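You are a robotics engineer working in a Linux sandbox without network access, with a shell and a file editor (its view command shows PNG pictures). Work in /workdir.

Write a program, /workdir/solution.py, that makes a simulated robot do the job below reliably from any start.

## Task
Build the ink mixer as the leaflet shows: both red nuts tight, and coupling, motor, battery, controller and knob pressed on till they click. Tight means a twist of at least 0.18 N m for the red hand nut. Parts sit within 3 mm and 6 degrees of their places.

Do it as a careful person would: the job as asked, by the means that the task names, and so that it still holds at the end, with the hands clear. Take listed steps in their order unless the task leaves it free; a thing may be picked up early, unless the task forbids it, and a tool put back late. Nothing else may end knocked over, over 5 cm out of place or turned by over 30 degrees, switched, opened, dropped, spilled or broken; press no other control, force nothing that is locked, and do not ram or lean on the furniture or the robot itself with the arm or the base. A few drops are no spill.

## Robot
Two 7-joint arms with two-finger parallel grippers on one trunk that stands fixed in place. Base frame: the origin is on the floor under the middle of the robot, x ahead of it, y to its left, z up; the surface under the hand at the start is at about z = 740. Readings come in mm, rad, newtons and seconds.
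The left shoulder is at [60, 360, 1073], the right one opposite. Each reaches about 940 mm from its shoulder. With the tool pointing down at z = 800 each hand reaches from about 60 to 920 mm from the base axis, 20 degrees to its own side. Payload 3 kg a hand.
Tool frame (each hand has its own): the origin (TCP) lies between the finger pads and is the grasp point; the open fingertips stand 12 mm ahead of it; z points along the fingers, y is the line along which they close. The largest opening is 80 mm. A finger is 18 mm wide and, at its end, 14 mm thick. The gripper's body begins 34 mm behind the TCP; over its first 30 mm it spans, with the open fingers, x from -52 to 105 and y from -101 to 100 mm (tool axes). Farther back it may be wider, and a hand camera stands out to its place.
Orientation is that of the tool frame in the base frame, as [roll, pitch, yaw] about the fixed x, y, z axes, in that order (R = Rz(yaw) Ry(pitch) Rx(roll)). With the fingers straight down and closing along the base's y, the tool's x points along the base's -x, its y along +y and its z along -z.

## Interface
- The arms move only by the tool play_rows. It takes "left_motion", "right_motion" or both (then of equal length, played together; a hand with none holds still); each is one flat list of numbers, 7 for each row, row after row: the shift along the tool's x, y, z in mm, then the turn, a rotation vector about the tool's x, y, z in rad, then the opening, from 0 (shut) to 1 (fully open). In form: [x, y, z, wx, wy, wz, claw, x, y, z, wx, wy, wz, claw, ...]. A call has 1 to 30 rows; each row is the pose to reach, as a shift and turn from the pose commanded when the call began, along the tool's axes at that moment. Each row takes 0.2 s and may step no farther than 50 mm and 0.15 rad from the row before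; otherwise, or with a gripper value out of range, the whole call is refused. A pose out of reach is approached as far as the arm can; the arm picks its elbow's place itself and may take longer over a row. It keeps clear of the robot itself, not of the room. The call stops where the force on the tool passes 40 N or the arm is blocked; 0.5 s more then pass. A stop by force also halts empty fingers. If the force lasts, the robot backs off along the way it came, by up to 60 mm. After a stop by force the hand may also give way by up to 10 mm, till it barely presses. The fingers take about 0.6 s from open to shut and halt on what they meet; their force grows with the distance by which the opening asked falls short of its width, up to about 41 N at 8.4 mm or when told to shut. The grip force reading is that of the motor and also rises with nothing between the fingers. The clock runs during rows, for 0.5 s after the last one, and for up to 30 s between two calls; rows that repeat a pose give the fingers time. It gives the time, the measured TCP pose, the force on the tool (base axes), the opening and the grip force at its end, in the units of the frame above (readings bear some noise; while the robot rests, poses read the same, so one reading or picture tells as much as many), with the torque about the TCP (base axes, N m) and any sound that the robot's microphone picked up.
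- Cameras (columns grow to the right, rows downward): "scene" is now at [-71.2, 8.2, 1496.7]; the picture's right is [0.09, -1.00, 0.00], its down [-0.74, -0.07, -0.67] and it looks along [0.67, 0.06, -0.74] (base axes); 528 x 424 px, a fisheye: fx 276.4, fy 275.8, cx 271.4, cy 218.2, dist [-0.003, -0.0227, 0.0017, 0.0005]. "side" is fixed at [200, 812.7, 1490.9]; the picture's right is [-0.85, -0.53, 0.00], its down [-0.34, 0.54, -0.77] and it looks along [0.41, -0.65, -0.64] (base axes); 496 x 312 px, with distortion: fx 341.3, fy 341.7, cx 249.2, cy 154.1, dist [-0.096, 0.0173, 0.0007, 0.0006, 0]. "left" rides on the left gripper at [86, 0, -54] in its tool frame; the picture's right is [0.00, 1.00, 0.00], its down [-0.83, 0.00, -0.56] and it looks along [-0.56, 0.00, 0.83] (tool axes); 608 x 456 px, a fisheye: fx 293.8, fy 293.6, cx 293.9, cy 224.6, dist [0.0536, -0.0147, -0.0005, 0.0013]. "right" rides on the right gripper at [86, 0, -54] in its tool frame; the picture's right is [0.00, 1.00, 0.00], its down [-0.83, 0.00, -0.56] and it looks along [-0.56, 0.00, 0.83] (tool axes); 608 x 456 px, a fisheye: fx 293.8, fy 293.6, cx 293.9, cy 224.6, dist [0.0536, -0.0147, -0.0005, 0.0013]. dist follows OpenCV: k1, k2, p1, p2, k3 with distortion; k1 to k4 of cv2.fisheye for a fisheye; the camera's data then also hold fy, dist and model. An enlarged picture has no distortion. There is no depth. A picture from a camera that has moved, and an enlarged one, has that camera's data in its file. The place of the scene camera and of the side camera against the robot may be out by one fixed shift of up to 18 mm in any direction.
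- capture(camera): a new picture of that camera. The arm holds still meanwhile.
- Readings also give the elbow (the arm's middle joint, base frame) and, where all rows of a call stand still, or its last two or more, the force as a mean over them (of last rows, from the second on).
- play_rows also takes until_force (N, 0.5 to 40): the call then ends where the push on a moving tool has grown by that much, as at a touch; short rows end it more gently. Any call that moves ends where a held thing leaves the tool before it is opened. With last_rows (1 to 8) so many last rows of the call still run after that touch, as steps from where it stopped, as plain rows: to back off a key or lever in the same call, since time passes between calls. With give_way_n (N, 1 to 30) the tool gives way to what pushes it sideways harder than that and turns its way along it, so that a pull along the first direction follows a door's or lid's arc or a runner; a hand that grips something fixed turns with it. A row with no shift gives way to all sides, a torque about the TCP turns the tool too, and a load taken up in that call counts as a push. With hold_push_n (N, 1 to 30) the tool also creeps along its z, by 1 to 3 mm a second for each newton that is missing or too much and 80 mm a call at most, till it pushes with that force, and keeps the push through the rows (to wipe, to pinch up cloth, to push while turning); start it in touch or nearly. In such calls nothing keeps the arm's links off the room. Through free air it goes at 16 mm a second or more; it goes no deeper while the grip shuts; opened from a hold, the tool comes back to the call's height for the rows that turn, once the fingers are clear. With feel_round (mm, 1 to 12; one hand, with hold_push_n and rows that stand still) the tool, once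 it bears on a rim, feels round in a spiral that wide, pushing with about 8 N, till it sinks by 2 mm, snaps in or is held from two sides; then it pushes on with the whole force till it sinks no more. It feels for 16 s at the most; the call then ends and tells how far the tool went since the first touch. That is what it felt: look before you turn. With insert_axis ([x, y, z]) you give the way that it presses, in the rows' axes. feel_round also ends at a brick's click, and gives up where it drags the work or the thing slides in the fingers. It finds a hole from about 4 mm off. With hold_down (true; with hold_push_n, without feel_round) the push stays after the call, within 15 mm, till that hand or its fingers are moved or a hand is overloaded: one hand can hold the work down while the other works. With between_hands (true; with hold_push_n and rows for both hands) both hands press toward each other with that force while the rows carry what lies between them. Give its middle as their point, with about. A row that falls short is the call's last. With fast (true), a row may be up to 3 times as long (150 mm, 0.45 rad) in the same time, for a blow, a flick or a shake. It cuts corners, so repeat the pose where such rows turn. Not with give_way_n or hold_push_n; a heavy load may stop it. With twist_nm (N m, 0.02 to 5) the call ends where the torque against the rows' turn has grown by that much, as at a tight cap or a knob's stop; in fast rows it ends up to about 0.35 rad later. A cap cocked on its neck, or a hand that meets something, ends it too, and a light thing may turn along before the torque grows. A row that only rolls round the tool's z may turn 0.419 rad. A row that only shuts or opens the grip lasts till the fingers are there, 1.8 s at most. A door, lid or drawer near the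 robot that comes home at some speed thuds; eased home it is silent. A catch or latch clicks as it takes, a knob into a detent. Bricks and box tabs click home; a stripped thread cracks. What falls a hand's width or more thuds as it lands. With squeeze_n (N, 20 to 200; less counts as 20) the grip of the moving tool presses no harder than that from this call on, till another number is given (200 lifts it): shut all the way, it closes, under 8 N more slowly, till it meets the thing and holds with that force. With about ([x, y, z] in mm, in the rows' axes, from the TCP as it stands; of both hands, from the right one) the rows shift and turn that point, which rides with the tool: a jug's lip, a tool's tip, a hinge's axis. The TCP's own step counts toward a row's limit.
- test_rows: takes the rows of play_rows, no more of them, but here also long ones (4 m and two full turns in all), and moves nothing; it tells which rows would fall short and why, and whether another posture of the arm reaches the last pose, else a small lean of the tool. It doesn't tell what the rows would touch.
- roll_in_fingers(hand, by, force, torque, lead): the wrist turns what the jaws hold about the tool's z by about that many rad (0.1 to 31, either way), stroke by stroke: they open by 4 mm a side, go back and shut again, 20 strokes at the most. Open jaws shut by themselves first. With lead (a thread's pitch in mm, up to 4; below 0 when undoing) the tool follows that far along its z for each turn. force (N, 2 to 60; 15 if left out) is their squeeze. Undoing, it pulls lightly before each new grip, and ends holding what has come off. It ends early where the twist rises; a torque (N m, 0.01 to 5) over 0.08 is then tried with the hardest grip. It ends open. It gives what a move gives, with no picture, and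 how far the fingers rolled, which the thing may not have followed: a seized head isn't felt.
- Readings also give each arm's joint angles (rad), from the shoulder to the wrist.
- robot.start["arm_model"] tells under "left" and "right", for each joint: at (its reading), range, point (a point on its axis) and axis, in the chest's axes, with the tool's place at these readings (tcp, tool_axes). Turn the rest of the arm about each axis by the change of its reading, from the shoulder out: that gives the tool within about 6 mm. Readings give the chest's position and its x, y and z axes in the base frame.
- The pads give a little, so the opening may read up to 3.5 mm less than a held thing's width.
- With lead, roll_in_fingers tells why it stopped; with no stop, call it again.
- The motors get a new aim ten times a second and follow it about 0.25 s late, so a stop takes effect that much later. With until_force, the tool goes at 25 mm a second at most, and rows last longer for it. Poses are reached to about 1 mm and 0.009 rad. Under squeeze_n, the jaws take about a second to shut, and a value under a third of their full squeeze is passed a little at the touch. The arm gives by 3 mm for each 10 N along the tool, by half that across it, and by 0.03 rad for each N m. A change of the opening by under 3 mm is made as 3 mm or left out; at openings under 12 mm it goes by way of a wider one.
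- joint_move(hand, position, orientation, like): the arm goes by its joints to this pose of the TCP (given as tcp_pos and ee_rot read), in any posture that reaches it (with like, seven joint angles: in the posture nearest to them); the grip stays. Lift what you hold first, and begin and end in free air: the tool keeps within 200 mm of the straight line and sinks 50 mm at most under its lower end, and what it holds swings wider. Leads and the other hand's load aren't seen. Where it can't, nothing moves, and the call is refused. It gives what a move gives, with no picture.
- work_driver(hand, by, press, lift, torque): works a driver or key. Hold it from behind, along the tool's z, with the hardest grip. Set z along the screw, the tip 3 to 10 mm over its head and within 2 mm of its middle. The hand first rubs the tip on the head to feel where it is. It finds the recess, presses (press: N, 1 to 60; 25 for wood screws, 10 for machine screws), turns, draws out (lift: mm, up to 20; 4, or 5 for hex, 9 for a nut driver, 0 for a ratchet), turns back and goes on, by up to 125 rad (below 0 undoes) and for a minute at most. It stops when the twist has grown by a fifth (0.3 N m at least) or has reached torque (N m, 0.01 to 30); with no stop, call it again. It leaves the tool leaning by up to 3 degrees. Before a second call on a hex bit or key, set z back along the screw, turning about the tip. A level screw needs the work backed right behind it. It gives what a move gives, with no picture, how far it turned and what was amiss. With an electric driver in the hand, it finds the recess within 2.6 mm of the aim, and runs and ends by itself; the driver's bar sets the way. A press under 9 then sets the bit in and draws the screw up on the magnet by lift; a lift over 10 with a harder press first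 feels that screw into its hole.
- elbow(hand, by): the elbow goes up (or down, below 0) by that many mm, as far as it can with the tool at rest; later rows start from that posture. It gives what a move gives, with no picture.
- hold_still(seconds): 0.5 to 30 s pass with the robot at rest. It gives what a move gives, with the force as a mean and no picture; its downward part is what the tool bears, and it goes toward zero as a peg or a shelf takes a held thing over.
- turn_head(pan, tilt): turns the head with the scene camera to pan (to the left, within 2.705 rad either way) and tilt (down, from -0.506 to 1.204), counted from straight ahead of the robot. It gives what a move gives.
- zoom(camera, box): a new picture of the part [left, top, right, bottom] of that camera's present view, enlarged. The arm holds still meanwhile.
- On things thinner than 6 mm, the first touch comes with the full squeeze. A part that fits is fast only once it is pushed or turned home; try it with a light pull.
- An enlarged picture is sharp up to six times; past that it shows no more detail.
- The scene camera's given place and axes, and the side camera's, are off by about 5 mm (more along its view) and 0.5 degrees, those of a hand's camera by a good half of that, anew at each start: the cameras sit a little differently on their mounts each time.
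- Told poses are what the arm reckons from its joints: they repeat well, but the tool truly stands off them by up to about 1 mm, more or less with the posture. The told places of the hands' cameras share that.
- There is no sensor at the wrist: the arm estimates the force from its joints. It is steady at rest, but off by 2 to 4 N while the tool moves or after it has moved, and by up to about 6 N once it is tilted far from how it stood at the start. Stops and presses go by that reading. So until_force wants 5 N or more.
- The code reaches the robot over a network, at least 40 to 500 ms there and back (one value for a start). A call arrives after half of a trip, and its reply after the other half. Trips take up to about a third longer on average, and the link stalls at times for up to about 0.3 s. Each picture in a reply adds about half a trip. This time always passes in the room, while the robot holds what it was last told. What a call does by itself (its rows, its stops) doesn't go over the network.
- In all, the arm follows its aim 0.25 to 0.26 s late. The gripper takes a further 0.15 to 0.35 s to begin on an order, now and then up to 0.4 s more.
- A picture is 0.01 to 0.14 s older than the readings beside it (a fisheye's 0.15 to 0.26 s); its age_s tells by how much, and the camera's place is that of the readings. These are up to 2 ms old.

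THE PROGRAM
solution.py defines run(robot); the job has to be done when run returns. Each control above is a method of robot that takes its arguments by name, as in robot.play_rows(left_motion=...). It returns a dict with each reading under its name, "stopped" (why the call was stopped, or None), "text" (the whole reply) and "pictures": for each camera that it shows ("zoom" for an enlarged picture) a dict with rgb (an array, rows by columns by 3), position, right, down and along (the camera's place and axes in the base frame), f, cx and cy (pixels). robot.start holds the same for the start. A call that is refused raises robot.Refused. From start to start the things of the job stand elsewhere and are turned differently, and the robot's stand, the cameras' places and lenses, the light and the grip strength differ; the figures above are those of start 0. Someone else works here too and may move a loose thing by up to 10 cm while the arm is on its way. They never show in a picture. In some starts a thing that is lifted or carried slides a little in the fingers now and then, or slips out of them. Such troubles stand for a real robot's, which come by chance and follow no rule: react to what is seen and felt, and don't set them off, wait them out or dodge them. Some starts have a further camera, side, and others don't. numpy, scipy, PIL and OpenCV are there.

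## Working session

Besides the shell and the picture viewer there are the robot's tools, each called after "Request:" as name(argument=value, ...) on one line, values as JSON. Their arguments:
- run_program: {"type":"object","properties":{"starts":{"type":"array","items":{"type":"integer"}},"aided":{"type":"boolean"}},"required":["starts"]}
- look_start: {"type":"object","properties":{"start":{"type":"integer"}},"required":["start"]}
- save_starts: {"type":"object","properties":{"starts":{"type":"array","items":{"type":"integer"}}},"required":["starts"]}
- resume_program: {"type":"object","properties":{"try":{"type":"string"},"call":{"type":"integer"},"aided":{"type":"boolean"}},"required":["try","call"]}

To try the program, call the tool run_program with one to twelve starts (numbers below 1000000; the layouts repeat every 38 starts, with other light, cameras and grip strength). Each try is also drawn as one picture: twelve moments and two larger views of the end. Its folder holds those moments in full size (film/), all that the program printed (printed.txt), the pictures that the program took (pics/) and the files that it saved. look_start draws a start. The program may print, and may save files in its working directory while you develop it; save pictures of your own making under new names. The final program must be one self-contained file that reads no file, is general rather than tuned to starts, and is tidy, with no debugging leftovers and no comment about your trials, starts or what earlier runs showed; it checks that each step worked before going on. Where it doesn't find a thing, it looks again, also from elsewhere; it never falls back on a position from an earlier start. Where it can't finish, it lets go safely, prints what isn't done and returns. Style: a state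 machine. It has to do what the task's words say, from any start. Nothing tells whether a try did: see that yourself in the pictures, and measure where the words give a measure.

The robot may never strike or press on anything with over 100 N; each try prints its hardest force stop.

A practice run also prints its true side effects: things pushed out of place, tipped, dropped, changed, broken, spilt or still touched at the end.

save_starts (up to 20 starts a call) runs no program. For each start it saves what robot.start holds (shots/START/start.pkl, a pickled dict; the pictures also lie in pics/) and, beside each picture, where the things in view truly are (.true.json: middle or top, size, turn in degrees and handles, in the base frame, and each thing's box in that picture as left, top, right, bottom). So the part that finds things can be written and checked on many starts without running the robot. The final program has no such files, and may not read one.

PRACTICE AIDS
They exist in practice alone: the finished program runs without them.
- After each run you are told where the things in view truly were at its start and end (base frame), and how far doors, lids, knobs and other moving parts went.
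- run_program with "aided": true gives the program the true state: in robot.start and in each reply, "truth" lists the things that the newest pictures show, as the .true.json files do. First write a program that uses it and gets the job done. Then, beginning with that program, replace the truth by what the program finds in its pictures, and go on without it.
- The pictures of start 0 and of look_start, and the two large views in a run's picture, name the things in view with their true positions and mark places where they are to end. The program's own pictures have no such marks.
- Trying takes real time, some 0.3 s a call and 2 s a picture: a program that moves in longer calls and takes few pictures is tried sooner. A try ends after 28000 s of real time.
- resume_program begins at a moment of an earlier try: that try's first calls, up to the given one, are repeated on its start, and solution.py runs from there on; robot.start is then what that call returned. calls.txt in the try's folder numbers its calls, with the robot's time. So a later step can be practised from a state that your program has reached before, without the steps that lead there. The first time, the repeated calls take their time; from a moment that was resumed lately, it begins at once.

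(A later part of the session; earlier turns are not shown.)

```bash
cd /workdir; cat src/15_parts.py src/20_vision.py
```

```text
# ------------------------------------------------------------------ the parts

class Kind:
    """A kind of part.

    tint is its colour against grey as log(r / g), log(g / b); None for a mirror.
    period is the turn about its axis that leaves it the same (0: any turn).
    rests are the ways in which it can lie, as (tilt, turn about its axis) in degrees.
    """

    def __init__(self, shape, tint, period=0, rests=((0, 0), (90, 0), (180, 0))):
        self.shape, self.period, self.rests = shape, np.radians(period), rests
        self.reversible = (180, 0) not in rests and (90, 0) in rests
        self.tint = None if tint is None else np.array(tint, np.float32)

    @cached_property
    def righting(self):
        """The lean from which it surely falls back on its foot."""
        foot = self.shape.points[self.shape.points[:, 2] < 0.1, :2]
        return min(0.62 * np.arctan2(np.abs(foot).max(0).min(), self.shape.centre[2]), 0.5)

    def spun(self, axis, angle):
        """A turn about its middle."""
        return shift(*self.shape.centre) @ turn(axis, angle) @ shift(*-self.shape.centre)

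    def angle(self, frames, other):
        """By how much poses are turned against another one, symmetry apart."""
        along = frames[..., :3, 2] @ other[:3, 2]
        tilt = np.arccos(np.clip(np.abs(along) if self.reversible else along, -1, 1))
        spin = wrap(heading(frames[..., :3, 0] @ other[:3, :3]), self.period) if self.period > 1.1 else 0
        return np.hypot(tilt, spin)

    def stances(self, rests, step):
        """Poses on the level z = 0 round the origin, whose points lie about a step apart."""
        shape, stances = self.shape, []
        for tilt, spin in rests:
            frame = turn("x", np.radians(tilt)) @ turn("z", np.radians(spin)) @ shift(*-shape.centre)
            points = place(frame, shape.points)
            period = 2 * np.pi if tilt % 180 else self.period
            count = max(1, int(np.ceil(period * 0.8 * length(points[:, :2]).max() / step)))
            stances += [shift(z=-points[:, 2].min()) @ turn("z", period * k / count) @ frame for k in range(count)]
        return np.array(stances)


POST, HUB, LEAD = 75.0, -10.0, 1.25
GREY = (0.0, 0.0)
LEVEL = ((0, 0),)
BOX = ((0, 0), (90, 0), (90, 90), (180, 0))
KINDS = dict(
    board=Kind(Shape(Solid((340, 300), (0, 8)), spacing=8), (0.12, 0.24), 180, LEVEL),
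    pegs=Kind(Shape(Solid(8, (8, 24), at=(-5.5, 25)), Solid(8, (8, 24), at=(-5.5, 100))), None),
    stand=Kind(Shape(Solid((210, 150), (0, 14), bevel=2.6), Solid(67.6, (14, 21.5), hole=57.1, at=(HUB, 0), bevel=0.2),
                     *[Solid(size, z, at=(x, 0), bevel=0.2) for x in (-POST, POST)
                       for size, z in ((9.9, (14, 109.7)), (8, (109.7, 121)), (6, (121, 123)))], spacing=3),
               (0.66, 0.51), 360, LEVEL),
    beaker=Kind(Shape(Solid(56, (1.3, 70), hole=50), Solid(53, (0, 4), seen=False), spacing=2.5), (0.02, 0.04)),
    paddle=Kind(Shape(Solid((45.4, 3.6), (0, 26)), Solid((3.6, 45.4), (0, 26)), Solid(11.9, (19.5, 115.1), bevel=0.3),
                      mouths=((0, 0, 116.3, 8.7),), spacing=2), None, 90, ((0, 0), (97, 45), (101, 0))),
    lid=Kind(Shape(Solid(58, (6.1, 15.9), hole=14.6), Solid(48, (0, 6.1), hole=14.6), spacing=2), (-1.08, 0.0)),
    spacer=Kind(Shape(Solid(23.8, (0, 88), hole=10.5), spacing=2), (0.03, 0.0), 0, ((0, 0), (90, 0))),
    bridge=Kind(Shape(Solid((186, 32), (0, 10)), Solid((62, 152), (0, 10), at=(HUB, 0)),
                      Solid(55.2, (10, 15.5), hole=49.2, at=(HUB, 0)),
                      Solid((57, 37), (10, 17), hole=(51.2, 31.2), at=(HUB, 56)),
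                      Solid((47, 37), (10, 17), hole=(41.2, 31.2), at=(HUB, -56)),
                      mouths=((-POST, 0, 10, 10.4), (POST, 0, 10, 10.4), (HUB, 0, 10, 18.4)), spacing=3),
                (-0.01, -0.07), 360, LEVEL),
    bush=Kind(Shape(Solid(27.7, (7.9, 17), hole=13), Solid(17.8, (0, 7.9), hole=13)), (0.3, 0.9), 0, ((0, 0), (60, 0), (180, 0))),
    nut=Kind(Shape(Solid(29.7, (6.1, 18), hole=8.5, lobes=(6, 2.7)), Solid(20, (0, 6.1), hole=8.5)), (1.08, 0.02), 60),
    coupling=Kind(Shape(Solid(24, (0, 12), hole=12.5), Solid(23.8, (12, 19), lobes=(6, 1.8))), (0.14, 1.17), 60),
    motor=Kind(Shape(Solid(48, (0, 32), hole=32.4, bevel=1), Solid(46, (32, 79), seen=False), Solid(38, (79, 84)),
                     *[Solid(48, z) for z in ((32, 50.1), (50.3, 55.4), (55.6, 60.7), (60.9, 66), (66.2, 79))], spacing=2.5),
               (-0.05, -0.1)),
    battery=Kind(Shape(Solid((50, 30), (0, 36), bevel=1), Solid((46, 26), (36, 40), bevel=1), spacing=2), (-0.78, 0.53), 180, BOX),
    controller=Kind(Shape(Solid((40, 30), (0, 22), bevel=1), Solid(6.5, (22, 30.6), bevel=1.5)), (-0.43, -0.61), 180, BOX),
    knob=Kind(Shape(Solid(24, (0, 11.2), hole=6.4), Solid(23.8, (11.2, 17.8))), GREY),
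)


class Grip:
    """An upright line in a part, from z[0] to z[1], on both sides of which the pads may press.

    turns are the closing directions in degrees from the part's y axis.
    """

    def __init__(self, width, z, turns=range(0, 360, 15), at=(0, 0)):
        self.width, self.z, self.turns, self.at = width, z, np.radians(turns), at


ALONG_X, ALONG_Y = (90, 270), (0, 180)
GRIPS = dict(
    beaker=[Grip(56, (0, 70))],
    paddle=[Grip(12, (32, 114))],
    lid=[Grip(58, (6, 16))],
    spacer=[Grip(24, (0, 88))],
    bridge=[Grip(62, (0, 10), ALONG_X, (HUB, y)) for y in (-30, 30)] + [Grip(32, (0, 10), ALONG_Y, (36, 0))],
    bush=[Grip(28, (8, 17))],
    nut=[Grip(28, (6, 18), range(0, 360, 60))],
    coupling=[Grip(24, (0, 19))],
    motor=[Grip(48, (0, 79))],
    battery=[Grip(50, (0, 36), ALONG_X), Grip(30, (0, 36), ALONG_Y)],
    controller=[Grip(40, (0, 22), ALONG_X), Grip(30, (0, 22), ALONG_Y)],
    knob=[Grip(24, (0, 18))],
)


class Step:
    """A step of the leaflet: a part and its seat in the stand's frame.

    The part first meets its guide and ends in its socket. It is then left, screwed or pressed.
    drop is how far above its seat it may be let go. fast tells that it clicked or is tight,
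    and shaken that it may have popped off since.
    """

    def __init__(self, name, seat, guide, socket=None, finish="leave", drop=0.0):
        self.name, self.seat, self.finish, self.drop = name, np.array(seat, float), finish, drop
        self.guide, self.socket = guide, socket or guide
        self.part, self.fast, self.shaken = Thing(name), False, False


def leaflet():
    return [Step("beaker", (HUB, 0, 14), "stand"),
            Step("paddle", (HUB, 0, 18), "beaker"),
            Step("lid", (HUB, 0, 78), "paddle", "beaker"),
            *[Step("spacer", (x, 0, 14), "stand") for x in (-POST, POST)],
            Step("bridge", (0, 0, 102), "stand"),
            Step("bush", (HUB, 0, 104), "paddle", "bridge", drop=5),
            *[Step("nut", (x, 0, 112), "stand", finish="screw") for x in (-POST, POST)],
            Step("coupling", (HUB, 0, 122), "paddle", finish="press"),
            Step("motor", (HUB, 0, 112), "bridge", finish="press"),
            Step("battery", (HUB, 56, 112), "bridge", finish="press"),
            Step("controller", (HUB, -56, 112), "bridge", finish="press"),
            Step("knob", (HUB, -56, 134.5), "controller", finish="press")]


FINGER = Shape(Solid((18, 15), (-7, 12), at=(0, 7.5)), Solid((19, 15), (-15, -5), at=(0, 14.5)),
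               Solid((21, 15), (-34, -14), at=(0, 19.5)), spacing=4)
PALM = Shape(Solid((42, 204), (-104, -34)), spacing=8)
FINGER_SKIN = np.vstack([solid.skin(5) for solid in FINGER.solids])
HAND_SKIN = np.vstack([Solid((42, 204), (-50, -34)).skin(7), Solid((42, 204), (-104, -60)).skin(16),
                       Solid((28, 34), (-100, -43), at=(-41, 0)).skin(8), Solid((48, 36), (-100, -43), at=(84, 0)).skin(8),
                       Solid((40, 34), (-104, -62), at=(40, 0)).skin(12),
                       Solid(104, (-170, -104)).skin(18), Solid(150, (-290, -170)).skin(30)])


def hand_skin(opening):
    """Points on the hand and the wrist, in the tool's frame."""
    finger = FINGER_SKIN + (0, opening / 2, 0)
    return np.vstack([HAND_SKIN, finger, finger * (1, -1, 1)])

# ------------------------------------------------------------------ pictures and fitting

class Camera:
    """What is learnt about a camera: its true place against its told one, and how it shows grey."""

    def __init__(self):
        self.mount, self.grey = np.eye(4), np.zeros(2, np.float32)


class Picture:
    """One picture. blinds are the (shape, frame) of the hand's parts in it."""

    PAD = 60

    def __init__(self, data, camera, blinds=()):
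        self.rgb = np.asarray(data["rgb"])
        axes = np.column_stack([data["right"], data["down"], data["along"]])
        self.told = pose(data["position"], Rotation.from_matrix(axes).as_matrix())
        self.camera, self.blinds = camera, list(blinds)
        self.focal = np.array([data["f"], data.get("fy", data["f"])], float)
        self.middle = np.array([data["cx"], data["cy"]], float)
        self.fisheye = np.array(data["dist"][:4], float) if data.get("model") == "fisheye" else None
        self.levels, self.votes = {}, {}

    @property
    def frame(self):
        return self.told @ self.camera.mount

    @property
    def eye(self):
        return self.frame[:3, 3]

    def bend(self, angle):
        if self.fisheye is None:
            return np.tan(np.minimum(angle, 1.5))
        return angle * np.polyval([*self.fisheye[::-1], 1], angle ** 2)

    def pixels(self, points):
        seen = local(self.frame, points)
        off = np.hypot(seen[..., 0], seen[..., 1]) + 1e-9
        return self.middle + self.focal * seen[..., :2] * (self.bend(np.arctan2(off, seen[..., 2])) / off)[..., None]

    def rays(self, pixels):
        flat = (np.asarray(pixels, float) - self.middle) / self.focal
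        angles = np.linspace(0, 1.45, 600)
        angle = np.interp(length(flat), self.bend(angles), angles)[..., None]
        return np.concatenate([unit(flat) * np.sin(angle), np.cos(angle)], -1) @ self.frame[:3, :3].T

    def on_level(self, pixels, z):
        rays = self.rays(pixels)
        return self.eye + rays * (z - self.eye[2]) / np.minimum(rays[..., 2:], -1e-3)

    def scale(self, point):
        """Pixels for each mm at a point."""
        return self.focal[0] / length(point - self.eye)

    def frames(self, pixels, margin=4):
        inside = ((pixels > margin) & (pixels < np.array(self.rgb.shape[1::-1]) - 1 - margin)).all(-1)
        return inside if self.fisheye is None else inside & (length(pixels - self.middle) < 1.08 * self.focal[0])

    def shows(self, points, others=()):
        """Which points lie in the picture and behind neither a hand nor one of the others."""
        shown = self.frames(self.pixels(points))
        middle, eye = points.mean(0), self.eye
        spread = length(points - middle).max()
        for (shape, frame), grow in [(b, 1.5) for b in self.blinds] + [(o, -0.3) for o in others]:
            centre = place(frame, shape.centre)
            nearest = eye + (middle - eye) * np.clip(dot(centre - eye, middle - eye) / dot(middle - eye, middle - eye), 0, 1)
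            if length(centre - nearest) < shape.radius + spread:
                shown &= ~shape.hides(local(frame, points), local(frame, eye), grow)
        return shown

    def slopes(self, blur):
        """The colour gradients along columns and rows, scaled to the height of a step."""
        blur = 2 ** (round(2 * np.log2(max(blur, 1))) / 2)
        if blur not in self.levels:
            image = np.log(cv2.GaussianBlur(self.rgb.astype(np.float32), (0, 0), blur) + 40) * (0.5 + blur)
            self.levels[blur] = [cv2.Sobel(image, cv2.CV_32F, x, 1 - x, scale=0.125) for x in (1, 0)]
        return self.levels[blur]

    def strength(self, pixels, across, blur):
        """How strong an edge runs through each pixel, square to the direction across."""
        where = pixels.astype(np.float32)
        x, y = (cv2.remap(s, where, None, cv2.INTER_LINEAR, borderMode=cv2.BORDER_REPLICATE) for s in self.slopes(blur))
        c, s = across[..., :1].astype(np.float32), across[..., 1:].astype(np.float32)
        return np.maximum(length(c * x + s * y) - length(c * y - s * x), 0)

    @cached_property
    def clear(self):
        """A mask of the pixels that show the room."""
        rows, columns = self.rgb.shape[:2]
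        pixels = np.mgrid[2:columns:4, 2:rows:4].T
        points = self.eye + 200 * self.rays(pixels.reshape(-1, 2))
        return cv2.resize(self.shows(points).reshape(pixels.shape[:2]).astype(np.uint8), (columns, rows)) > 0

    @cached_property
    def ratios(self):
        logs = np.log(cv2.GaussianBlur(self.rgb.astype(np.float32), (0, 0), 1.0) + 5)
        return logs[..., :2] - logs[..., 1:]

    def likeness(self, tint, pixels=None):
        """How well pixels bear a tint, paled by glare or not, from 0 to 1."""
        tints = (self.ratios if pixels is None else sample(self.ratios, pixels)) - self.camera.grey
        depth = np.clip(dot(tints, tint) / (tint @ tint + 1e-9), 0.6, 1.5)
        return np.exp(-0.5 * (length(tints - depth[..., None] * tint) / (0.08 + 0.1 * length(tint) * depth)) ** 2)

    def say(self, points):
        """How much the picture counts at some points, by their nearness."""
        return np.clip((self.scale(points) - 0.45) / 0.4, 0, 1)

    def ballot(self, image):
        """Values from 0 to 1 as votes for or against, with a blank margin and none where the room is hidden."""
        return np.pad(((image - 0.4) * 100).astype(np.int8) * self.clear, self.PAD)

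    def edge_votes(self, spread):
        """For eight directions, whether an edge runs that way within some pixels of each pixel."""
        if spread not in self.votes:
            x, y = self.slopes(spread / 2.5)
            xx, xy, yy = dot(x, x), dot(x, y), dot(y, y)
            disc = cv2.getStructuringElement(cv2.MORPH_ELLIPSE, (2 * int(spread * 0.6) + 1,) * 2)
            layers = []
            for angle in np.arange(8) * np.pi / 8:
                along = np.float32(np.cos(2 * angle)) * (xx - yy) / 2 + np.float32(np.sin(2 * angle)) * xy
                step = np.maximum(np.sqrt(np.abs((xx + yy) / 2 - along)) - 1.5 * np.sqrt(np.abs((xx + yy) / 2 + along)), 0) ** 2
                layers.append(self.ballot(cv2.GaussianBlur(cv2.dilate(step / (step + 0.05 ** 2), disc), (0, 0), spread / 2.5)))
            self.votes[spread] = np.array(layers)
        return self.votes[spread]


def sample(image, pixels):
    return cv2.remap(image, pixels.reshape(1, -1, 2).astype(np.float32), None, cv2.INTER_LINEAR)[0]


class Trace:
    """A shape's edge points in one picture, and the picture's edges within reach of each."""

    FAINT = 0.022

    def __init__(self, picture, shape, frame, reach, others):
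        points, along, contour = shape.edges(local(frame, picture.eye))
        points, along = place(frame, points), along @ frame[:3, :3].T
        across = np.cross(along, unit(points - picture.eye))
        keep = picture.shows(points, others) & (length(across) > 0.25)
        self.picture, self.points, self.across = picture, points[keep], unit(across[keep])
        self.extent = length(across[keep]) * shape.spacing
        self.contour = contour[keep]
        if len(self.points):
            self.search(along[keep], reach)

    def search(self, along, reach):
        picture = self.picture
        pixels = picture.pixels(self.points)
        normal = unit((picture.pixels(self.points + along) - pixels)[:, ::-1] * (1, -1))
        scale = dot(picture.pixels(self.points + self.across) - pixels, normal)
        normal, scale = normal * np.sign(scale)[:, None], np.abs(scale)
        self.grain = 1 / np.median(scale)
        span = max(reach / self.grain, 3)
        blur = max(1.0, span / 14)
        offsets = np.linspace(-span, span, 2 * int(span / (0.7 * blur)) + 3)
        line = pixels[:, None] + normal[:, None] * offsets[:, None]
        profile = picture.strength(line, normal[:, None], blur)
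        before, here, after = profile[:, :-2], profile[:, 1:-1], profile[:, 2:]
        peak = (here > before) & (here >= after)
        exact = 0.5 * (after - before) / np.maximum(2 * here - before - after, 1e-9)
        self.offsets = (offsets[1:-1] + np.where(peak, exact, 0) * (offsets[1] - offsets[0])) / scale[:, None]
        self.heights = np.where(peak, here ** 2 / (here ** 2 + self.FAINT ** 2), 0) * (0.5 + 0.5 * here / (here.max(1, keepdims=True) + 1e-9))

    def match(self, moved, width):
        """Where the edges pull points that have moved across by some mm, and how surely."""
        width = max(width, 0.8 * self.grain)
        pull = self.heights * np.exp(-0.5 * ((self.offsets - moved[:, None]) / width) ** 2)
        return dot(pull, self.offsets) / (pull.sum(1) + 1e-9), pull.max(1)


class Fit:
    """A pose, the share of its edges that the pictures bear out, and the evidence in mm of edge."""

    def __init__(self, frame, share=0.0, evidence=-np.inf, extent=0.0):
        self.frame, self.share, self.evidence, self.extent = frame, share, evidence, extent
        self.colour, self.views = 0.6, 0.0

    @property
    def score(self):
        return self.share * (0.6 + 0.4 * self.colour) * self.views / (self.views + 0.6)


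FREE = (30, 30, 30, 0.6, 0.6, 0.6)
FLAT = (30, 30, 4, 0.002, 0.002, 0.6)
ON_TABLE = (30, 30, 0.3, 0.001, 0.001, 0.6)


def settle(traces, levers, reach, trust, stiffness, gone, damping):
    """The step that lays traces on the pictures' edges, against a spring already stretched by gone."""
    step = np.zeros(len(gone))
    for width in reach * np.array([0.6, 0.5, 0.4, 0.3, 0.25, 0.2, 0.2]):
        system, pull = stiffness + damping, damping @ step - stiffness @ gone
        for trace, lever in zip(traces, levers):
            aim, sure = trace.match(lever @ step, width)
            weight = trust * sure * trace.extent * np.where(trace.contour, 1, 0.4) / max(width, trace.grain) ** 2
            system, pull = system + (lever.T * weight) @ lever, pull + lever.T @ (weight * aim)
        step = np.linalg.solve(system, pull)
    return step


def fit(shape, frame, pictures, reaches=(4, 1.5, 0.8), freedom=FREE, others=(), axes=np.eye(3)):
    """Moves a shape till its edges lie on those of the pictures.

    reaches are the search widths of the rounds; freedom is how far the pose may be off,
    along and about the axes.
    """
    stiffness = np.kron(np.eye(2), axes) / np.array(freedom, float) ** 2 @ np.kron(np.eye(2), axes.T)
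    gone = np.zeros(6)
    for reach in reaches:
        traces = [t for t in (Trace(p, shape, frame, reach, others) for p in pictures) if len(t.points)]
        if not traces:
            return Fit(frame)
        pivot = place(frame, shape.centre)
        levers = [np.c_[t.across, np.cross(t.points - pivot, t.across)] for t in traces]
        damping = np.diag(np.r_[np.ones(3) * 0.05, np.ones(3) * shape.radius ** 2] / reach ** 2)
        step = settle(traces, levers, reach, 0.2, stiffness, gone, damping)
        frame, gone = nudged(frame, step, pivot), gone + step
    sure = np.concatenate([t.match(lever @ step, 0.4)[1] for t, lever in zip(traces, levers)])
    extent = np.concatenate([t.extent * np.where(t.contour, 1, 0.5) for t in traces])
    return Fit(frame, dot(sure, extent) / extent.sum(), dot(sure - 0.4, extent), extent.sum())


def calibrate(shape, frame, pictures, reaches):
    """Fits the cameras' mounts together with the pose of a shape that stands on the table."""
    cameras = list(dict.fromkeys(p.camera for p in pictures))
    stiffness = np.diag(1 / np.array(ON_TABLE + (3, 3, 3, 0.006, 0.006, 0.006) * len(cameras)) ** 2)
    gone = np.zeros(len(stiffness))
    for reach in reaches:
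        traces = [t for t in (Trace(p, shape, frame, reach, ()) for p in pictures) if len(t.points)]
        pivot, levers = place(frame, shape.centre), []
        for trace in traces:
            lever = np.zeros((len(trace.points), 1 + len(cameras), 6))
            lever[:, 0] = np.c_[trace.across, np.cross(trace.points - pivot, trace.across)]
            across, points = trace.across @ trace.picture.frame[:3, :3], local(trace.picture.frame, trace.points)
            lever[:, 1 + cameras.index(trace.picture.camera)] = -np.c_[across, np.cross(points, across)]
            levers.append(lever.reshape(len(lever), -1))
        step = settle(traces, levers, reach, 0.03, stiffness, gone, np.zeros_like(stiffness))
        frame, gone = nudged(frame, step[:6], pivot), gone + step
        for camera, change in zip(cameras, step[6:].reshape(-1, 6)):
            camera.mount = camera.mount @ pose(change[:3], rotation_of(change[3:]))
    return frame


def poll(kind, frames, offsets, picture, spread):
    """The picture's votes for each pose at each offset, and how many of the pose's points have a say."""
    shape, pad = kind.shape, picture.PAD
    votes, voters = np.zeros((len(frames), len(offsets)), np.float32), np.zeros(len(frames), np.float32)
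    centres = frames[:, :3, :3] @ shape.centre + frames[:, :3, 3]
    middles, weights = picture.pixels(centres), picture.say(centres)
    chosen = np.flatnonzero(picture.frames(middles, -0.5 * shape.radius) & (weights > 0))
    if not len(chosen):
        return votes, voters
    layers = picture.edge_votes(int(np.clip(2 ** round(np.log2(spread * np.median(picture.scale(centres[chosen])))), 2, 16)))
    if kind.tint is not None:
        layers = np.concatenate([layers, picture.ballot(picture.likeness(kind.tint))[None]])
    rows, columns = layers.shape[1:]
    clear = np.pad(picture.clear, pad)
    for some in np.array_split(chosen, 1 + len(chosen) * len(offsets) // 20000):
        turned, origins = frames[some, :3, :3].transpose(0, 2, 1), frames[some, None, :3, 3]
        sketch = shape.sketches[((turned @ (picture.eye - centres[some])[..., None])[..., 0] @ SIGHTS.T).argmax(1)]
        points = sketch[..., :3] @ turned + origins
        pixels = picture.pixels(points)
        layer = np.rint(heading(picture.pixels(points + sketch[..., 3:] @ turned) - pixels) * 8 / np.pi).astype(int) % 8
        if kind.tint is not None:
            pixels = np.concatenate([pixels, picture.pixels(shape.inside @ turned + origins)], 1)
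            layer = np.c_[layer, np.full((len(some), len(shape.inside)), 8)]
        x, y = np.moveaxis(np.rint(pixels + pad).clip(0, (columns - 1, rows - 1)).astype(int), -1, 0)
        moves = np.rint(picture.pixels(centres[some, None] + offsets) - middles[some, None]).astype(np.int32) @ (1, columns)
        places = ((layer * rows + y) * columns + x).astype(np.int32)[:, :, None] + moves.astype(np.int32)[:, None]
        votes[some] = layers.take(places, mode="clip").sum(1, dtype=np.int16) * weights[some, None] / 100 / x.shape[1]
        voters[some] = clear[y, x].mean(1) * weights[some]
    return votes, voters


def tinted_spots(kind, spots, pictures):
    """The spots near which most pictures show the kind's tint."""
    votes = np.zeros(len(spots))
    for picture in pictures:
        near = cv2.dilate(cv2.blur(picture.likeness(kind.tint) * picture.clear, (5, 5)), np.ones((41, 41)))
        points = spots + 10 * UP
        votes += (sample(near, picture.pixels(points)) - 0.4) * picture.shows(points) * picture.say(points)
    return spots[votes > 0]


def search(kind, stances, spots, step, pictures):
    """Tries the stances on a grid of 6 x 6 steps round each spot. Gives poses, the likeliest first."""
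    frames = np.repeat(stances[None], len(spots), 0)
    frames[..., :3, 3] += spots[:, None]
    frames = frames.reshape(-1, 4, 4)
    offsets = (np.mgrid[:6, :6, :1].reshape(3, -1).T - (2.5, 2.5, 0)) * step
    votes, voters = np.zeros((len(frames), len(offsets)), np.float32), 0.7
    for picture in pictures:
        more = poll(kind, frames, offsets, picture, 0.7 * step)
        votes, voters = votes + more[0], voters + more[1]
    frames[:, :3, 3] += offsets[votes.argmax(1)]
    return frames[np.argsort(-votes.max(1) / voters)]


def middles(kind, frames):
    return frames[..., :3, :3] @ kind.shape.centre + frames[..., :3, 3]


def places(kind, frames, count, apart):
    """Groups poses round the first few of them that lie some mm apart."""
    groups = []
    while len(frames) and len(groups) < count:
        near = length((middles(kind, frames) - middles(kind, frames[0]))[:, :2]) < apart
        groups.append(frames[near])
        frames = frames[~near]
    return groups


def appraise(kind, frame, pictures, others=(), **options):
    """Fits a pose and scores it by its edges, its colour and how well it is seen."""
    pictures = [p for p in pictures if p.say(middles(kind, frame)) > 0.2]
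    result = fit(kind.shape, frame, pictures, others=others, **options)
    if kind.reversible and result.frame[2, 2] < 0:
        result.frame = result.frame @ kind.spun("x", np.pi)
    if result.extent:
        inside = place(result.frame, kind.shape.inside)
        shown = np.array([p.shows(inside, others) * p.say(inside) for p in pictures])
        result.views = shown.mean(1).sum()
        if kind.tint is not None:
            result.colour = (shown * [p.likeness(kind.tint, p.pixels(inside)) for p in pictures]).sum() / (shown.sum() + 1)
    return result


def identify(kind, frames, count, pictures, others=(), **options):
    """Fits the first few differently turned poses of one place, the best first."""
    fits = []
    while len(frames) and len(fits) < count:
        fits.append(appraise(kind, frames[0], pictures, others, **options))
        frames = frames[kind.angle(frames, frames[0]) > 0.6]
    return sorted(fits, key=lambda each: -each.evidence)
```

```bash
cd /workdir; cat src/25_bench.py src/30_arm.py
```

```text
# ------------------------------------------------------------------ the bench

BALL = 65.0


class Thing:
    """Something on the table. frame is None while its place is unknown.

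    not_at are the places where a close look didn't find it.
    """

    def __init__(self, name, frame=None):
        self.name, self.kind, self.frame = name, KINDS[name], frame
        self.shape, self.fitted, self.not_at = self.kind.shape, False, []

    @property
    def middle(self):
        return place(self.frame, self.shape.centre)

    @property
    def points(self):
        return place(self.frame, self.shape.points)


class Relief:
    """A map of heights over the table."""

    CELL, CORNER, SIZE = 2.0, np.array([150.0, -800.0]), (500, 900)

    def __init__(self, heights):
        self.heights = heights

    @classmethod
    def cells(cls, points):
        cells = ((points[..., :2] - cls.CORNER) / cls.CELL).astype(int)
        return cells[..., 0].clip(0, cls.SIZE[0] - 1), cells[..., 1].clip(0, cls.SIZE[1] - 1)

    @classmethod
    def grid(cls, step):
        """Points on the table, step mm apart."""
        x, y = np.mgrid[step / 2:cls.SIZE[0] * cls.CELL:step, step / 2:cls.SIZE[1] * cls.CELL:step]
        return np.dstack([x + cls.CORNER[0], y + cls.CORNER[1], np.full(x.shape, TABLE)])

    def at(self, points):
        return self.heights[self.cells(points)]

    def grown(self, margin):
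        size = 2 * int(round(margin / self.CELL)) + 1
        return Relief(cv2.dilate(self.heights, cv2.getStructuringElement(cv2.MORPH_ELLIPSE, (size, size))))

    @cached_property
    def under_ball(self):
        """How high the centre of a ball on the relief is, on a coarser grid."""
        x, y = np.mgrid[-8:9, -8:9] * 4 * self.CELL
        squares = BALL ** 2 - x ** 2 - y ** 2
        coarse = cv2.dilate(self.heights, np.ones((9, 9), np.uint8))[2::4, 2::4]
        return grey_dilation(coarse, footprint=squares > 0, structure=np.sqrt(np.abs(squares)))

    def ball_room(self, centres):
        """For each set of balls, how far it stays above the relief."""
        x, y = self.cells(centres)
        return (centres[..., 2] - self.under_ball[x // 4, y // 4]).min(-1)

    def room(self, frames, points):
        """For each frame, how far the points that ride with it stay above the relief."""
        rooms = []
        for some in np.array_split(frames.astype(np.float32), 1 + len(frames) * len(points) // 500000):
            placed = points.astype(np.float32) @ some[:, :3, :3].transpose(0, 2, 1) + some[:, None, :3, 3]
            rooms.append((placed[..., 2] - self.at(placed)).min(1))
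        return np.concatenate(rooms)


class Bench:
    """What is known about the table and the things on it."""

    WOOD = np.array([0.18, 0.22], np.float32)

    def __init__(self, parts):
        self.stand, self.parts, self.fixtures = Thing("stand", np.eye(4)), parts, []
        self.clutter = np.full(Relief.SIZE, TABLE, np.float32)
        self.top = np.ones(Relief.SIZE, bool)

    def things(self, *without):
        return [t for t in (self.stand, *self.fixtures, *self.parts) if t.frame is not None and t not in without]

    def loose(self, *without):
        return [part for part in self.parts if part.frame is not None and not part.fitted and part not in without]

    def others(self, *without):
        """The things that may hide others, as (shape, frame)."""
        return [(t.shape, t.frame) for t in self.things(*without) if t.name != "board"]

    def relief(self, *without):
        heights = self.clutter.copy()
        for thing in self.things(*without):
            points = place(thing.frame, thing.shape.skin)
            np.maximum.at(heights, Relief.cells(points), points[:, 2].astype(np.float32))
        return Relief(heights)

    def spots(self, step, *without):
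        """Places where a thing may lie, on each level that is near."""
        grid = Relief.grid(step).reshape(-1, 3)
        grid = grid[cv2.erode(self.top.astype(np.uint8), np.ones((15, 15), np.uint8))[Relief.cells(grid)] > 0]
        heights = self.relief(*self.loose(), *without).heights
        square = np.ones((int(1.5 * step / Relief.CELL),) * 2, np.uint8)
        level = cv2.morphologyEx(heights, cv2.MORPH_OPEN, np.ones((9, 9), np.uint8))
        low, high = (Relief(each(level, square)).at(grid) for each in (cv2.erode, cv2.dilate))
        return np.vstack([np.c_[grid[:, :2], low], np.c_[grid[:, :2], high][high > low + 3]])

    def read_survey(self, pictures):
        """Calibrates the cameras and maps everything that the pictures of a survey show."""
        cameras = list(dict.fromkeys(picture.camera for picture in pictures))
        for camera in cameras:
            ratios = [p.ratios[p.clear][::7] for p in pictures if p.camera is camera]
            camera.grey = np.median(np.vstack(ratios), 0) - self.WOOD
        if not self.find_mixer(pictures):
            return False
        self.map_clutter(pictures)
        self.find_boards(pictures)
        self.find_parts([part for part in self.parts if not part.fitted], pictures)
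        return True

    def find_mixer(self, pictures):
        """Searches for the stand, which is nearly the same from both ends. Tells whether it is in the pictures."""
        kind, grid = self.stand.kind, Relief.grid(48).reshape(-1, 3)
        guesses = search(kind, kind.stances(LEVEL, 12), tinted_spots(kind, grid, pictures), 8, pictures)
        return self.tune([guess @ turn("z", angle) for guess in guesses[:1] for angle in (0, np.pi)], pictures, (12, 8, 5, 3, 1.5))

    def tune(self, guesses, pictures, reaches):
        """Calibrates cameras on the mixer, from the best of some guesses at its pose. Tells whether it is there."""
        cameras, group = list(dict.fromkeys(picture.camera for picture in pictures)), self.group
        before, trials = [camera.mount for camera in cameras], []
        for guess in guesses:
            frame = calibrate(group, guess, pictures, reaches)
            trials.append((fit(group, frame, pictures, reaches[-1:], ON_TABLE), [camera.mount for camera in cameras]))
            for camera, mount in zip(cameras, before):
                camera.mount = mount
        best, mounts = max(trials, key=lambda trial: trial[0].share, default=(Fit(None), before))
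        if best.share < 0.5:
            return False
        self.shift_mixer(best.frame @ inverse(self.stand.frame))
        for camera, mount in zip(cameras, mounts):
            camera.mount = mount
        return True

    def map_clutter(self, pictures):
        """Marks the table's top, and raises a mound over each large patch that isn't wood."""
        step = 5
        grid = Relief.grid(step)
        points, wood, say = grid.reshape(-1, 3), 0, 0
        for picture in pictures:
            tints = cv2.remap(picture.ratios, picture.pixels(grid).astype(np.float32), None, cv2.INTER_LINEAR)
            weight = (picture.shows(points) * (picture.scale(points) - 0.3).clip(0) ** 2).reshape(grid.shape[:2])
            wood, say = wood + weight * (length(tints - picture.camera.grey - self.WOOD) < 0.125), say + weight
        bare = cv2.blur(wood / (say + 1e-6), (3, 3)) > 0.45
        bare |= self.stand.shape.distance(local(self.stand.frame, grid + 5 * UP)) < 15
        foreign = cv2.morphologyEx((~bare).astype(np.uint8), cv2.MORPH_OPEN, np.ones((90 // step,) * 2, np.uint8))
        front = int(np.median(bare.argmax(0)[bare.any(0)]))
        top = foreign == 0
        top[:front] = False
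        foreign[:front + 3] = 0
        depth = step * cv2.distanceTransform(foreign * (say > 0.002), cv2.DIST_L2, 3)
        size = Relief.SIZE[::-1]
        self.clutter = cv2.resize(TABLE + np.minimum(3 * depth, 270), size)
        self.top = cv2.resize(top.astype(np.uint8), size, interpolation=cv2.INTER_NEAREST) > 0

    def find_boards(self, pictures):
        """Finds the two low boards that the parts come on. The left one carries two pegs."""
        self.fixtures, kind = [], KINDS["board"]
        stances = np.array([turn("z", angle) for angle in np.radians(np.arange(-12, 13, 1.5))])
        for group in places(kind, search(kind, stances, self.spots(24, self.stand), 4, pictures), 2, 290):
            found = max((appraise(kind, each[0], pictures, self.others(), reaches=(8, 4, 1.5), freedom=ON_TABLE)
                         for each in places(kind, group, 4, 8)), key=lambda each: each.share)
            if found.share > 0.45:
                self.fixtures.append(Thing("board", shift(*found.frame[:2, 3], TABLE) @ turn("z", heading(found.frame[:3, 0]))))
        self.fixtures += [Thing("pegs", board.frame) for board in self.fixtures if board.middle[1] > 150]

    def find_parts(self, parts, pictures, spots=None):
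        """Gives each part the best of the poses found for its kind that no other thing has taken."""
        for part in parts:
            part.frame = None
        spots, offers = self.spots(24) if spots is None else spots, []
        spots = spots[sum(picture.shows(spots) * picture.say(spots) for picture in pictures) > 0.6]
        for name in dict.fromkeys(part.name for part in parts):
            kind = KINDS[name]
            near = spots if kind.tint is None else tinted_spots(kind, spots, pictures)
            guesses = search(kind, kind.stances(kind.rests, 6), near, 4, pictures)
            for group in places(kind, guesses, 5, 20 + kind.shape.radius / 4):
                found = identify(kind, group, 3, pictures, reaches=(6, 3, 1.5))[0]
                if self.top[Relief.cells(place(found.frame, kind.shape.points))].mean() > 0.9:
                    offers.append((found, name))
        for found, name in sorted(offers, key=lambda offer: -offer[0].score):
            part = next((part for part in parts if part.name == name and part.frame is None), None)
            if part and found.score > 0.22 and not self.taken(part, found.frame):
                part.frame = found.frame

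    def review(self, lost, pictures):
        """Looks for a lost part, and for all other loose ones that aren't where they were."""
        moved = [lost]
        for part in self.parts:
            if part is not lost and not part.fitted:
                seen = Fit(None) if part.frame is None else appraise(part.kind, part.frame, pictures, self.others(part, lost))
                if part.frame is None or seen.views > 1.5 and seen.share < 0.35:
                    moved.append(part)
        self.find_parts(moved, pictures)

    def taken(self, thing, frame):
        """Whether a pose would put a thing into another, or where it was seen not to be."""
        if any(length(spot - place(frame, thing.shape.centre)) < 12 for spot in thing.not_at):
            return True
        for other in self.things(thing, *self.fixtures):
            for a, b in (((thing.shape, frame), (other.shape, other.frame)), ((other.shape, other.frame), (thing.shape, frame))):
                if (b[0].distance(local(b[1], place(a[1], a[0].inside))) < -1).mean() > 0.2:
                    return True
            if length(other.middle - place(frame, thing.shape.centre)) < 15:
                return True
        return False

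    def recognise(self, part, pictures):
        """The best pose for a part near where it is expected, and the best one turned otherwise."""
        kind, others, reaches = part.kind, self.others(part), (5, 2.5, 1.2, 0.7)
        spots = self.spots(18, part)
        spots = spots[length((spots - part.middle)[:, :2]) < 26]
        guesses = search(kind, kind.stances(kind.rests, 4), spots, 3, pictures)
        fits = identify(kind, guesses, 5, pictures, others, reaches=reaches)
        fits += [appraise(kind, part.frame, pictures, others, reaches=reaches)]
        best = max(fits, key=lambda each: each.evidence)
        fits += [appraise(kind, best.frame @ kind.spun(*twin), pictures, others, reaches=reaches)
                 for twin in (("x", np.pi), ("y", np.pi), ("z", kind.period / 2))]
        fits.sort(key=lambda each: -each.evidence)
        best = fits[0]
        if lean(best.frame) * kind.shape.radius < 1:
            best = appraise(kind, upright(best.frame, middles(kind, best.frame)), pictures, others, reaches=(1.2, 0.7), freedom=FLAT)
        rivals = [each for each in fits if kind.angle(each.frame, best.frame) > 0.6]
        return best, rivals[0] if rivals else Fit(None)

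    @property
    def mixer(self):
        return [self.stand] + [part for part in self.parts if part.fitted]

    @property
    def group(self):
        return Group([(thing.shape, thing.frame) for thing in self.mixer])

    def shift_mixer(self, change):
        for thing in self.mixer:
            thing.frame = change @ thing.frame

    def track_mixer(self, pictures, others=(), reaches=(4, 2, 1, 0.7), turns=(0,)):
        """Refits the stand, which may have turned, with all that is on it. Tells whether the pictures bear it out."""
        level = upright(self.stand.frame, self.stand.middle)
        found = max((fit(self.group, level @ turn("z", angle), pictures, reaches, (30, 30, 3, 0.004, 0.004, 0.3),
                         [*self.others(*self.mixer), *others]) for angle in turns), key=lambda each: each.share)
        if found.share > 0.47:
            self.shift_mixer(found.frame @ inverse(self.stand.frame))
        return found.share > 0.47

# ------------------------------------------------------------------ arms

DOWN = pose(rotation=np.diag([-1.0, 1.0, -1.0]))
WIDE = 80.0


def tool_at(position, yaw=0.0, pitch=0.0):
    """A tool pose pointing down, turned by yaw and then pitched about its closing line."""
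    return pose(position) @ turn("z", yaw) @ DOWN @ turn("y", pitch)


class Linkage:
    """The kinematics of one arm, for many postures at a time."""

    def __init__(self, model, chest):
        self.axes = np.array(model["axis"]) @ chest[:3, :3].T
        self.points = place(chest, np.array(model["point"]))
        self.rest = np.array(model["at"])
        self.low, self.high = np.array(model["range"]).T
        self.tool = chest @ pose(model["tcp"], Rotation.from_matrix(np.array(model["tool_axes"]).T).as_matrix())
        self.skews = np.cross(np.eye(3)[None], unit(self.axes)[:, None])

    def forward(self, joints):
        """The tool's poses, and the joints' axes and points."""
        rotation, origin = np.tile(np.eye(3), (len(joints), 1, 1)), np.zeros((len(joints), 3))
        axes, points = [], []
        for axis, point, skew, angle in zip(self.axes, self.points, self.skews, (joints - self.rest).T):
            axes.append(rotation @ axis)
            points.append(rotation @ point + origin)
            angle = angle[:, None, None]
            rotation = rotation @ (np.eye(3) + np.sin(angle) * skew + (1 - np.cos(angle)) * (skew @ skew))
            origin = points[-1] - rotation @ point
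        tools = np.tile(np.eye(4), (len(joints), 1, 1))
        tools[:, :3, :3], tools[:, :3, 3] = rotation, origin
        return tools @ self.tool, np.stack(axes, 1), np.stack(points, 1)

    def solve(self, targets, seed=None, rounds=30):
        """Elbow-up postures for tool poses, and by how many mm each misses."""
        if seed is None:
            bearing = heading(targets[:, :3, 3] - self.points[0]) * self.axes[0, 2]
            seed = np.tile((0, 0.4, 0, 1.9, 0, 0.9, 0), (len(targets), 1)) + np.outer(bearing, np.eye(7)[0])
            x = np.einsum("nij,ni->nj", self.forward(seed)[0][:, :3, :3], targets[:, :3, 0])
            seed[:, 6] += heading(x) * self.roll_sign
        joints = np.broadcast_to(seed, (len(targets), 7)).copy()
        middle, half = (self.high + self.low) / 2, (self.high - self.low) / 2
        for _ in range(rounds):
            tools, axes, points = self.forward(joints)
            error = np.c_[(targets[:, :3, 3] - tools[:, :3, 3]) / 300, vector_of(targets[:, :3, :3] @ tools[:, :3, :3].transpose(0, 2, 1))]
            jacobian = np.concatenate([np.cross(axes, tools[:, None, :3, 3] - points) / 300, axes], 2)
            ease = -0.3 * ((joints - middle) / half) ** 7 * (1, 1, 1, 0, 1, 1, 0) - 0.1 * joints * (0, 0, 1, 0, 0.3, 0, 0)
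            wanted = error - np.einsum("nji,nj->ni", jacobian, ease)
            gram = jacobian.transpose(0, 2, 1) @ jacobian + 1e-3 * np.eye(6)
            step = ease + (jacobian @ np.linalg.solve(gram, wanted[..., None]))[..., 0]
            joints += step * np.minimum(1, 0.4 / (np.abs(step).max(1, keepdims=True) + 1e-9))
            joints[:, :6] = np.clip(joints[:, :6], self.low[:6] + 0.05, self.high[:6] - 0.05)
        joints[:, 6] = middle[6] + wrap(joints[:, 6] - middle[6])
        return joints, 300 * length(error)

    def balls(self, joints):
        """The centres of balls, BALL mm in radius, that fill the wrist and the forearm."""
        _, axes, points = self.forward(joints)
        wrist, across = points[:, 5], axes[:, 5]
        return np.stack([wrist + along * (points[:, 3] - wrist) + aside * across
                         for along, width in ((0, 65), (0.25, 65), (0.5, 45), (0.75, 45), (1, 60)) for aside in (-width, width)], 1)

    @property
    def roll_sign(self):
        return np.sign(dot(self.axes[6], self.tool[:3, 2]))


class Link:
    """The line to the robot. Keeps the newest readings and the sounds heard."""

    def __init__(self, robot):
        self.robot, self.reply, self.sounds = robot, robot.start, []

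    def call(self, control, **arguments):
        try:
            self.reply = {**self.reply, **getattr(self.robot, control)(**arguments)}
        except self.robot.Refused as refusal:
            self.reply = {**self.reply, "stopped": "refused", "text": str(refusal)}
        for line in self.reply["text"].lower().splitlines():
            if line.startswith("heard"):
                self.sounds += re.findall("snap|click|pop", line)
        return self.reply


class Arm:
    """One arm with its gripper and camera."""

    def __init__(self, link, side):
        start = link.reply
        self.link, self.side = link, side
        self.out = 1 if side == "left" else -1
        self.linkage = Linkage(start["arm_model"][side], pose(start["chest position"], np.array(start["chest axes"]).T))
        self.shoulder = self.linkage.points[1]
        self.opening = WIDE
        self.camera, self.lens = Camera(), start["pictures"][side]
        self.eye = inverse(self.tool) @ Picture(self.lens, self.camera).told

    def reading(self, name):
        return np.array(self.link.reply[f"{self.side}_{name}"], float)

    @property
    def tool(self):
        return pose(self.reading("tcp_pos"), Rotation.from_euler("xyz", self.reading("ee_rot")).as_matrix())

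    @property
    def width(self):
        return float(self.reading("gripper_width"))

    def span(self, points):
        """How far points are from the shoulder, seen from above."""
        return length((points - self.shoulder)[..., :2])

    def burden(self, tools, costs, relief, spare=14):
        """Adds to costs how awkward tool poses are; infinite where the arm has no room or no reach to spare."""
        linkage, targets = self.linkage, tools.copy()
        targets[:, :3, 3] += spare * (unit((tools[:, :3, 3] - self.shoulder) * (1, 1, 0)) + UP)
        wrist = self.span(targets[:, :3, 3] - 210 * targets[:, :3, 2])
        strain, near = np.full(len(tools), np.inf), np.flatnonzero((wrist < 850) & np.isfinite(costs))
        if len(near):
            joints, miss = linkage.solve(targets[near])
            used = np.abs(2 * joints - linkage.high - linkage.low) / (linkage.high - linkage.low)
            room = relief.ball_room(linkage.balls(joints)) - 15
            strain[near] = np.where((miss < 1) & (used[:, 6] < 0.93) & (room > 5),
                                    2 * (used[:, 4:] ** 8).sum(1) + (np.maximum(wrist[near] - 680, 0) / 100) ** 2
                                    + np.maximum(60 - room, 0) / 20, np.inf)
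        return costs + strain

    def play(self, frames, **options):
        """Plays tool poses as rows. Tells whether they ran to their end."""
        for first in range(0, len(frames), 30):
            steps = inverse(self.tool) @ np.array(frames[first:first + 30])
            rows = np.c_[steps[:, :3, 3], vector_of(steps), np.full(len(steps), self.opening / WIDE)]
            if self.link.call("play_rows", **{f"{self.side}_motion": rows.ravel().tolist()}, **options)["stopped"]:
                return False
        return True

    def path(self, start, target, pace=1.0):
        """Eased poses on a straight line, rolling the way that the wrist allows."""
        tilt = vector_of(swing(start[:3, 2], target[:3, 2]))
        roll = heading((rotation_of(tilt) @ start[:3, :3]).T @ target[:3, 0])
        way = target[:3, 3] - start[:3, 3]
        if abs(roll) > 0.3:
            wrist = self.linkage.solve(np.array([start, target]))[0][:, 6]
            now = self.reading("joint angles")[6]
            wrist[0] = now + wrap(wrist[0] - now)
            roll += 2 * np.pi * round((self.linkage.roll_sign * (wrist[1] - wrist[0]) - roll) / (2 * np.pi))
        cruise = max(length(way) / 36, np.hypot(length(tilt), roll) / 0.115) / pace
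        speeds = np.ones(1) if cruise < 0.3 else np.r_[0.5, np.ones(int(cruise)), 0.5]
        return [pose(start[:3, 3] + s * way, rotation_of(s * tilt) @ start[:3, :3]) @ turn("z", s * roll)
                for s in np.cumsum(speeds) / speeds.sum()]

    def move(self, target, pace=1.0, rest=0, **options):
        return self.play(self.path(self.tool, target, pace) + [target] * rest, **options)

    def travel(self, target, relief, load=None, opening=None):
        """Goes up, across above everything on the way, and down. Tells whether it got there.

        load are points in the tool's frame. A new opening is made once the hand is up.
        """
        opening = self.opening if opening is None else min(opening, WIDE)
        start, points = self.tool, hand_skin(max(self.width, opening))
        points = points if load is None else np.vstack([points, load])
        route = np.array([start] + self.path(start, target, 3 / 8))
        room = np.minimum(relief.grown(14).room(route, points),
                          relief.ball_room(self.linkage.balls(self.linkage.solve(route)[0])) - 20)
        level = (route[:, 2, 3] - room).max() + 12
        if load is None and length(target[:2, 3] - start[:2, 3]) > 220:
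            level = max(level, TABLE + 165)
        up, over = (shift(z=max(level - end[2, 3], 0)) @ end for end in (start, target))
        rise, descends, rest = self.path(start, up), level > target[2, 3], [target] * 2
        if opening != self.opening and room[0] < 0:
            if not self.play(rise):
                return False
            rise = []
        self.opening = opening
        if not self.play(rise + self.path(up, over) + ([] if descends else rest)):
            return False
        if self.raise_elbow() or descends:
            return self.play(self.path(self.tool, target) + rest) and self.misses(target) < 6
        return self.misses(target) < 6

    def raise_elbow(self):
        """Lifts an elbow that has wandered down. Tells whether it had."""
        sag = self.linkage.forward(self.linkage.solve(self.tool[None])[0])[2][0, 3, 2] - self.reading("elbow")[2]
        if sag > 25:
            self.link.call("elbow", hand=self.side, by=float(sag))
        return sag > 25

    @property
    def twisted(self):
        """Whether the arm has wound itself up toward the end of a joint."""
        return np.abs(self.reading("joint angles")[[0, 2, 4]]).max() > 2.2

    def untwist(self):
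        """Takes the plain posture for the tool's pose. The hand swings wide on the way."""
        self.link.call("joint_move", hand=self.side, position=self.reading("tcp_pos").tolist(),
                       orientation=self.reading("ee_rot").tolist(), like=self.linkage.solve(self.tool[None])[0][0].tolist())

    def misses(self, target):
        error = inverse(target) @ self.tool
        return length(error[:3, 3]) + 100 * length(vector_of(error))

    def lift(self, height, **options):
        return self.move(shift(z=height) @ self.tool, **options)

    def push(self, force, rows=3, **options):
        """Pushes straight down with a force."""
        self.play([self.tool] * rows, hold_push_n=force, insert_axis=(-self.tool[2, :3]).tolist(), **options)

    def jaws(self, opening, **options):
        self.opening = float(np.clip(opening, 0, WIDE))
        self.play([self.tool] * 2, **options)

    def blinds(self):
        """The fingers and the palm, as things that hide others."""
        finger = shift(y=self.width / 2)
        return [(FINGER, self.tool @ finger), (FINGER, self.tool @ turn("z", np.pi) @ finger), (PALM, self.tool)]

    def look(self):
        data = self.link.call("capture", camera=self.side)["pictures"][self.side]
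        return Picture(data, self.camera, self.blinds())

    def zoom(self, points, margin=10.0):
        """An enlarged picture of the place round some points."""
        view = Picture(self.lens, self.camera)
        view.told = self.tool @ self.eye
        pixels = view.pixels(points)
        size = np.array(view.rgb.shape[1::-1])
        middle = ((pixels.min(0) + pixels.max(0)) / 2).clip(40, size - 40)
        half = np.clip(np.ptp(pixels, axis=0).max() / 2 + margin * view.scale(points.mean(0)), size[0] / 12, 200)
        box = np.r_[np.maximum(middle - half, 0), np.minimum(middle + half, size)]
        data = self.link.call("zoom", camera=self.side, box=box.tolist())["pictures"]["zoom"]
        return Picture(data, self.camera, self.blinds())

    def viewpoint(self, point, distance, yaw, pitch=0.0):
        """The tool pose that has a point a little above the middle of the camera's view."""
        tool = tool_at((0, 0, 0), yaw, pitch)
        return pose(point - place(tool @ self.eye, distance * np.array([0, -0.12, 1]))) @ tool
```

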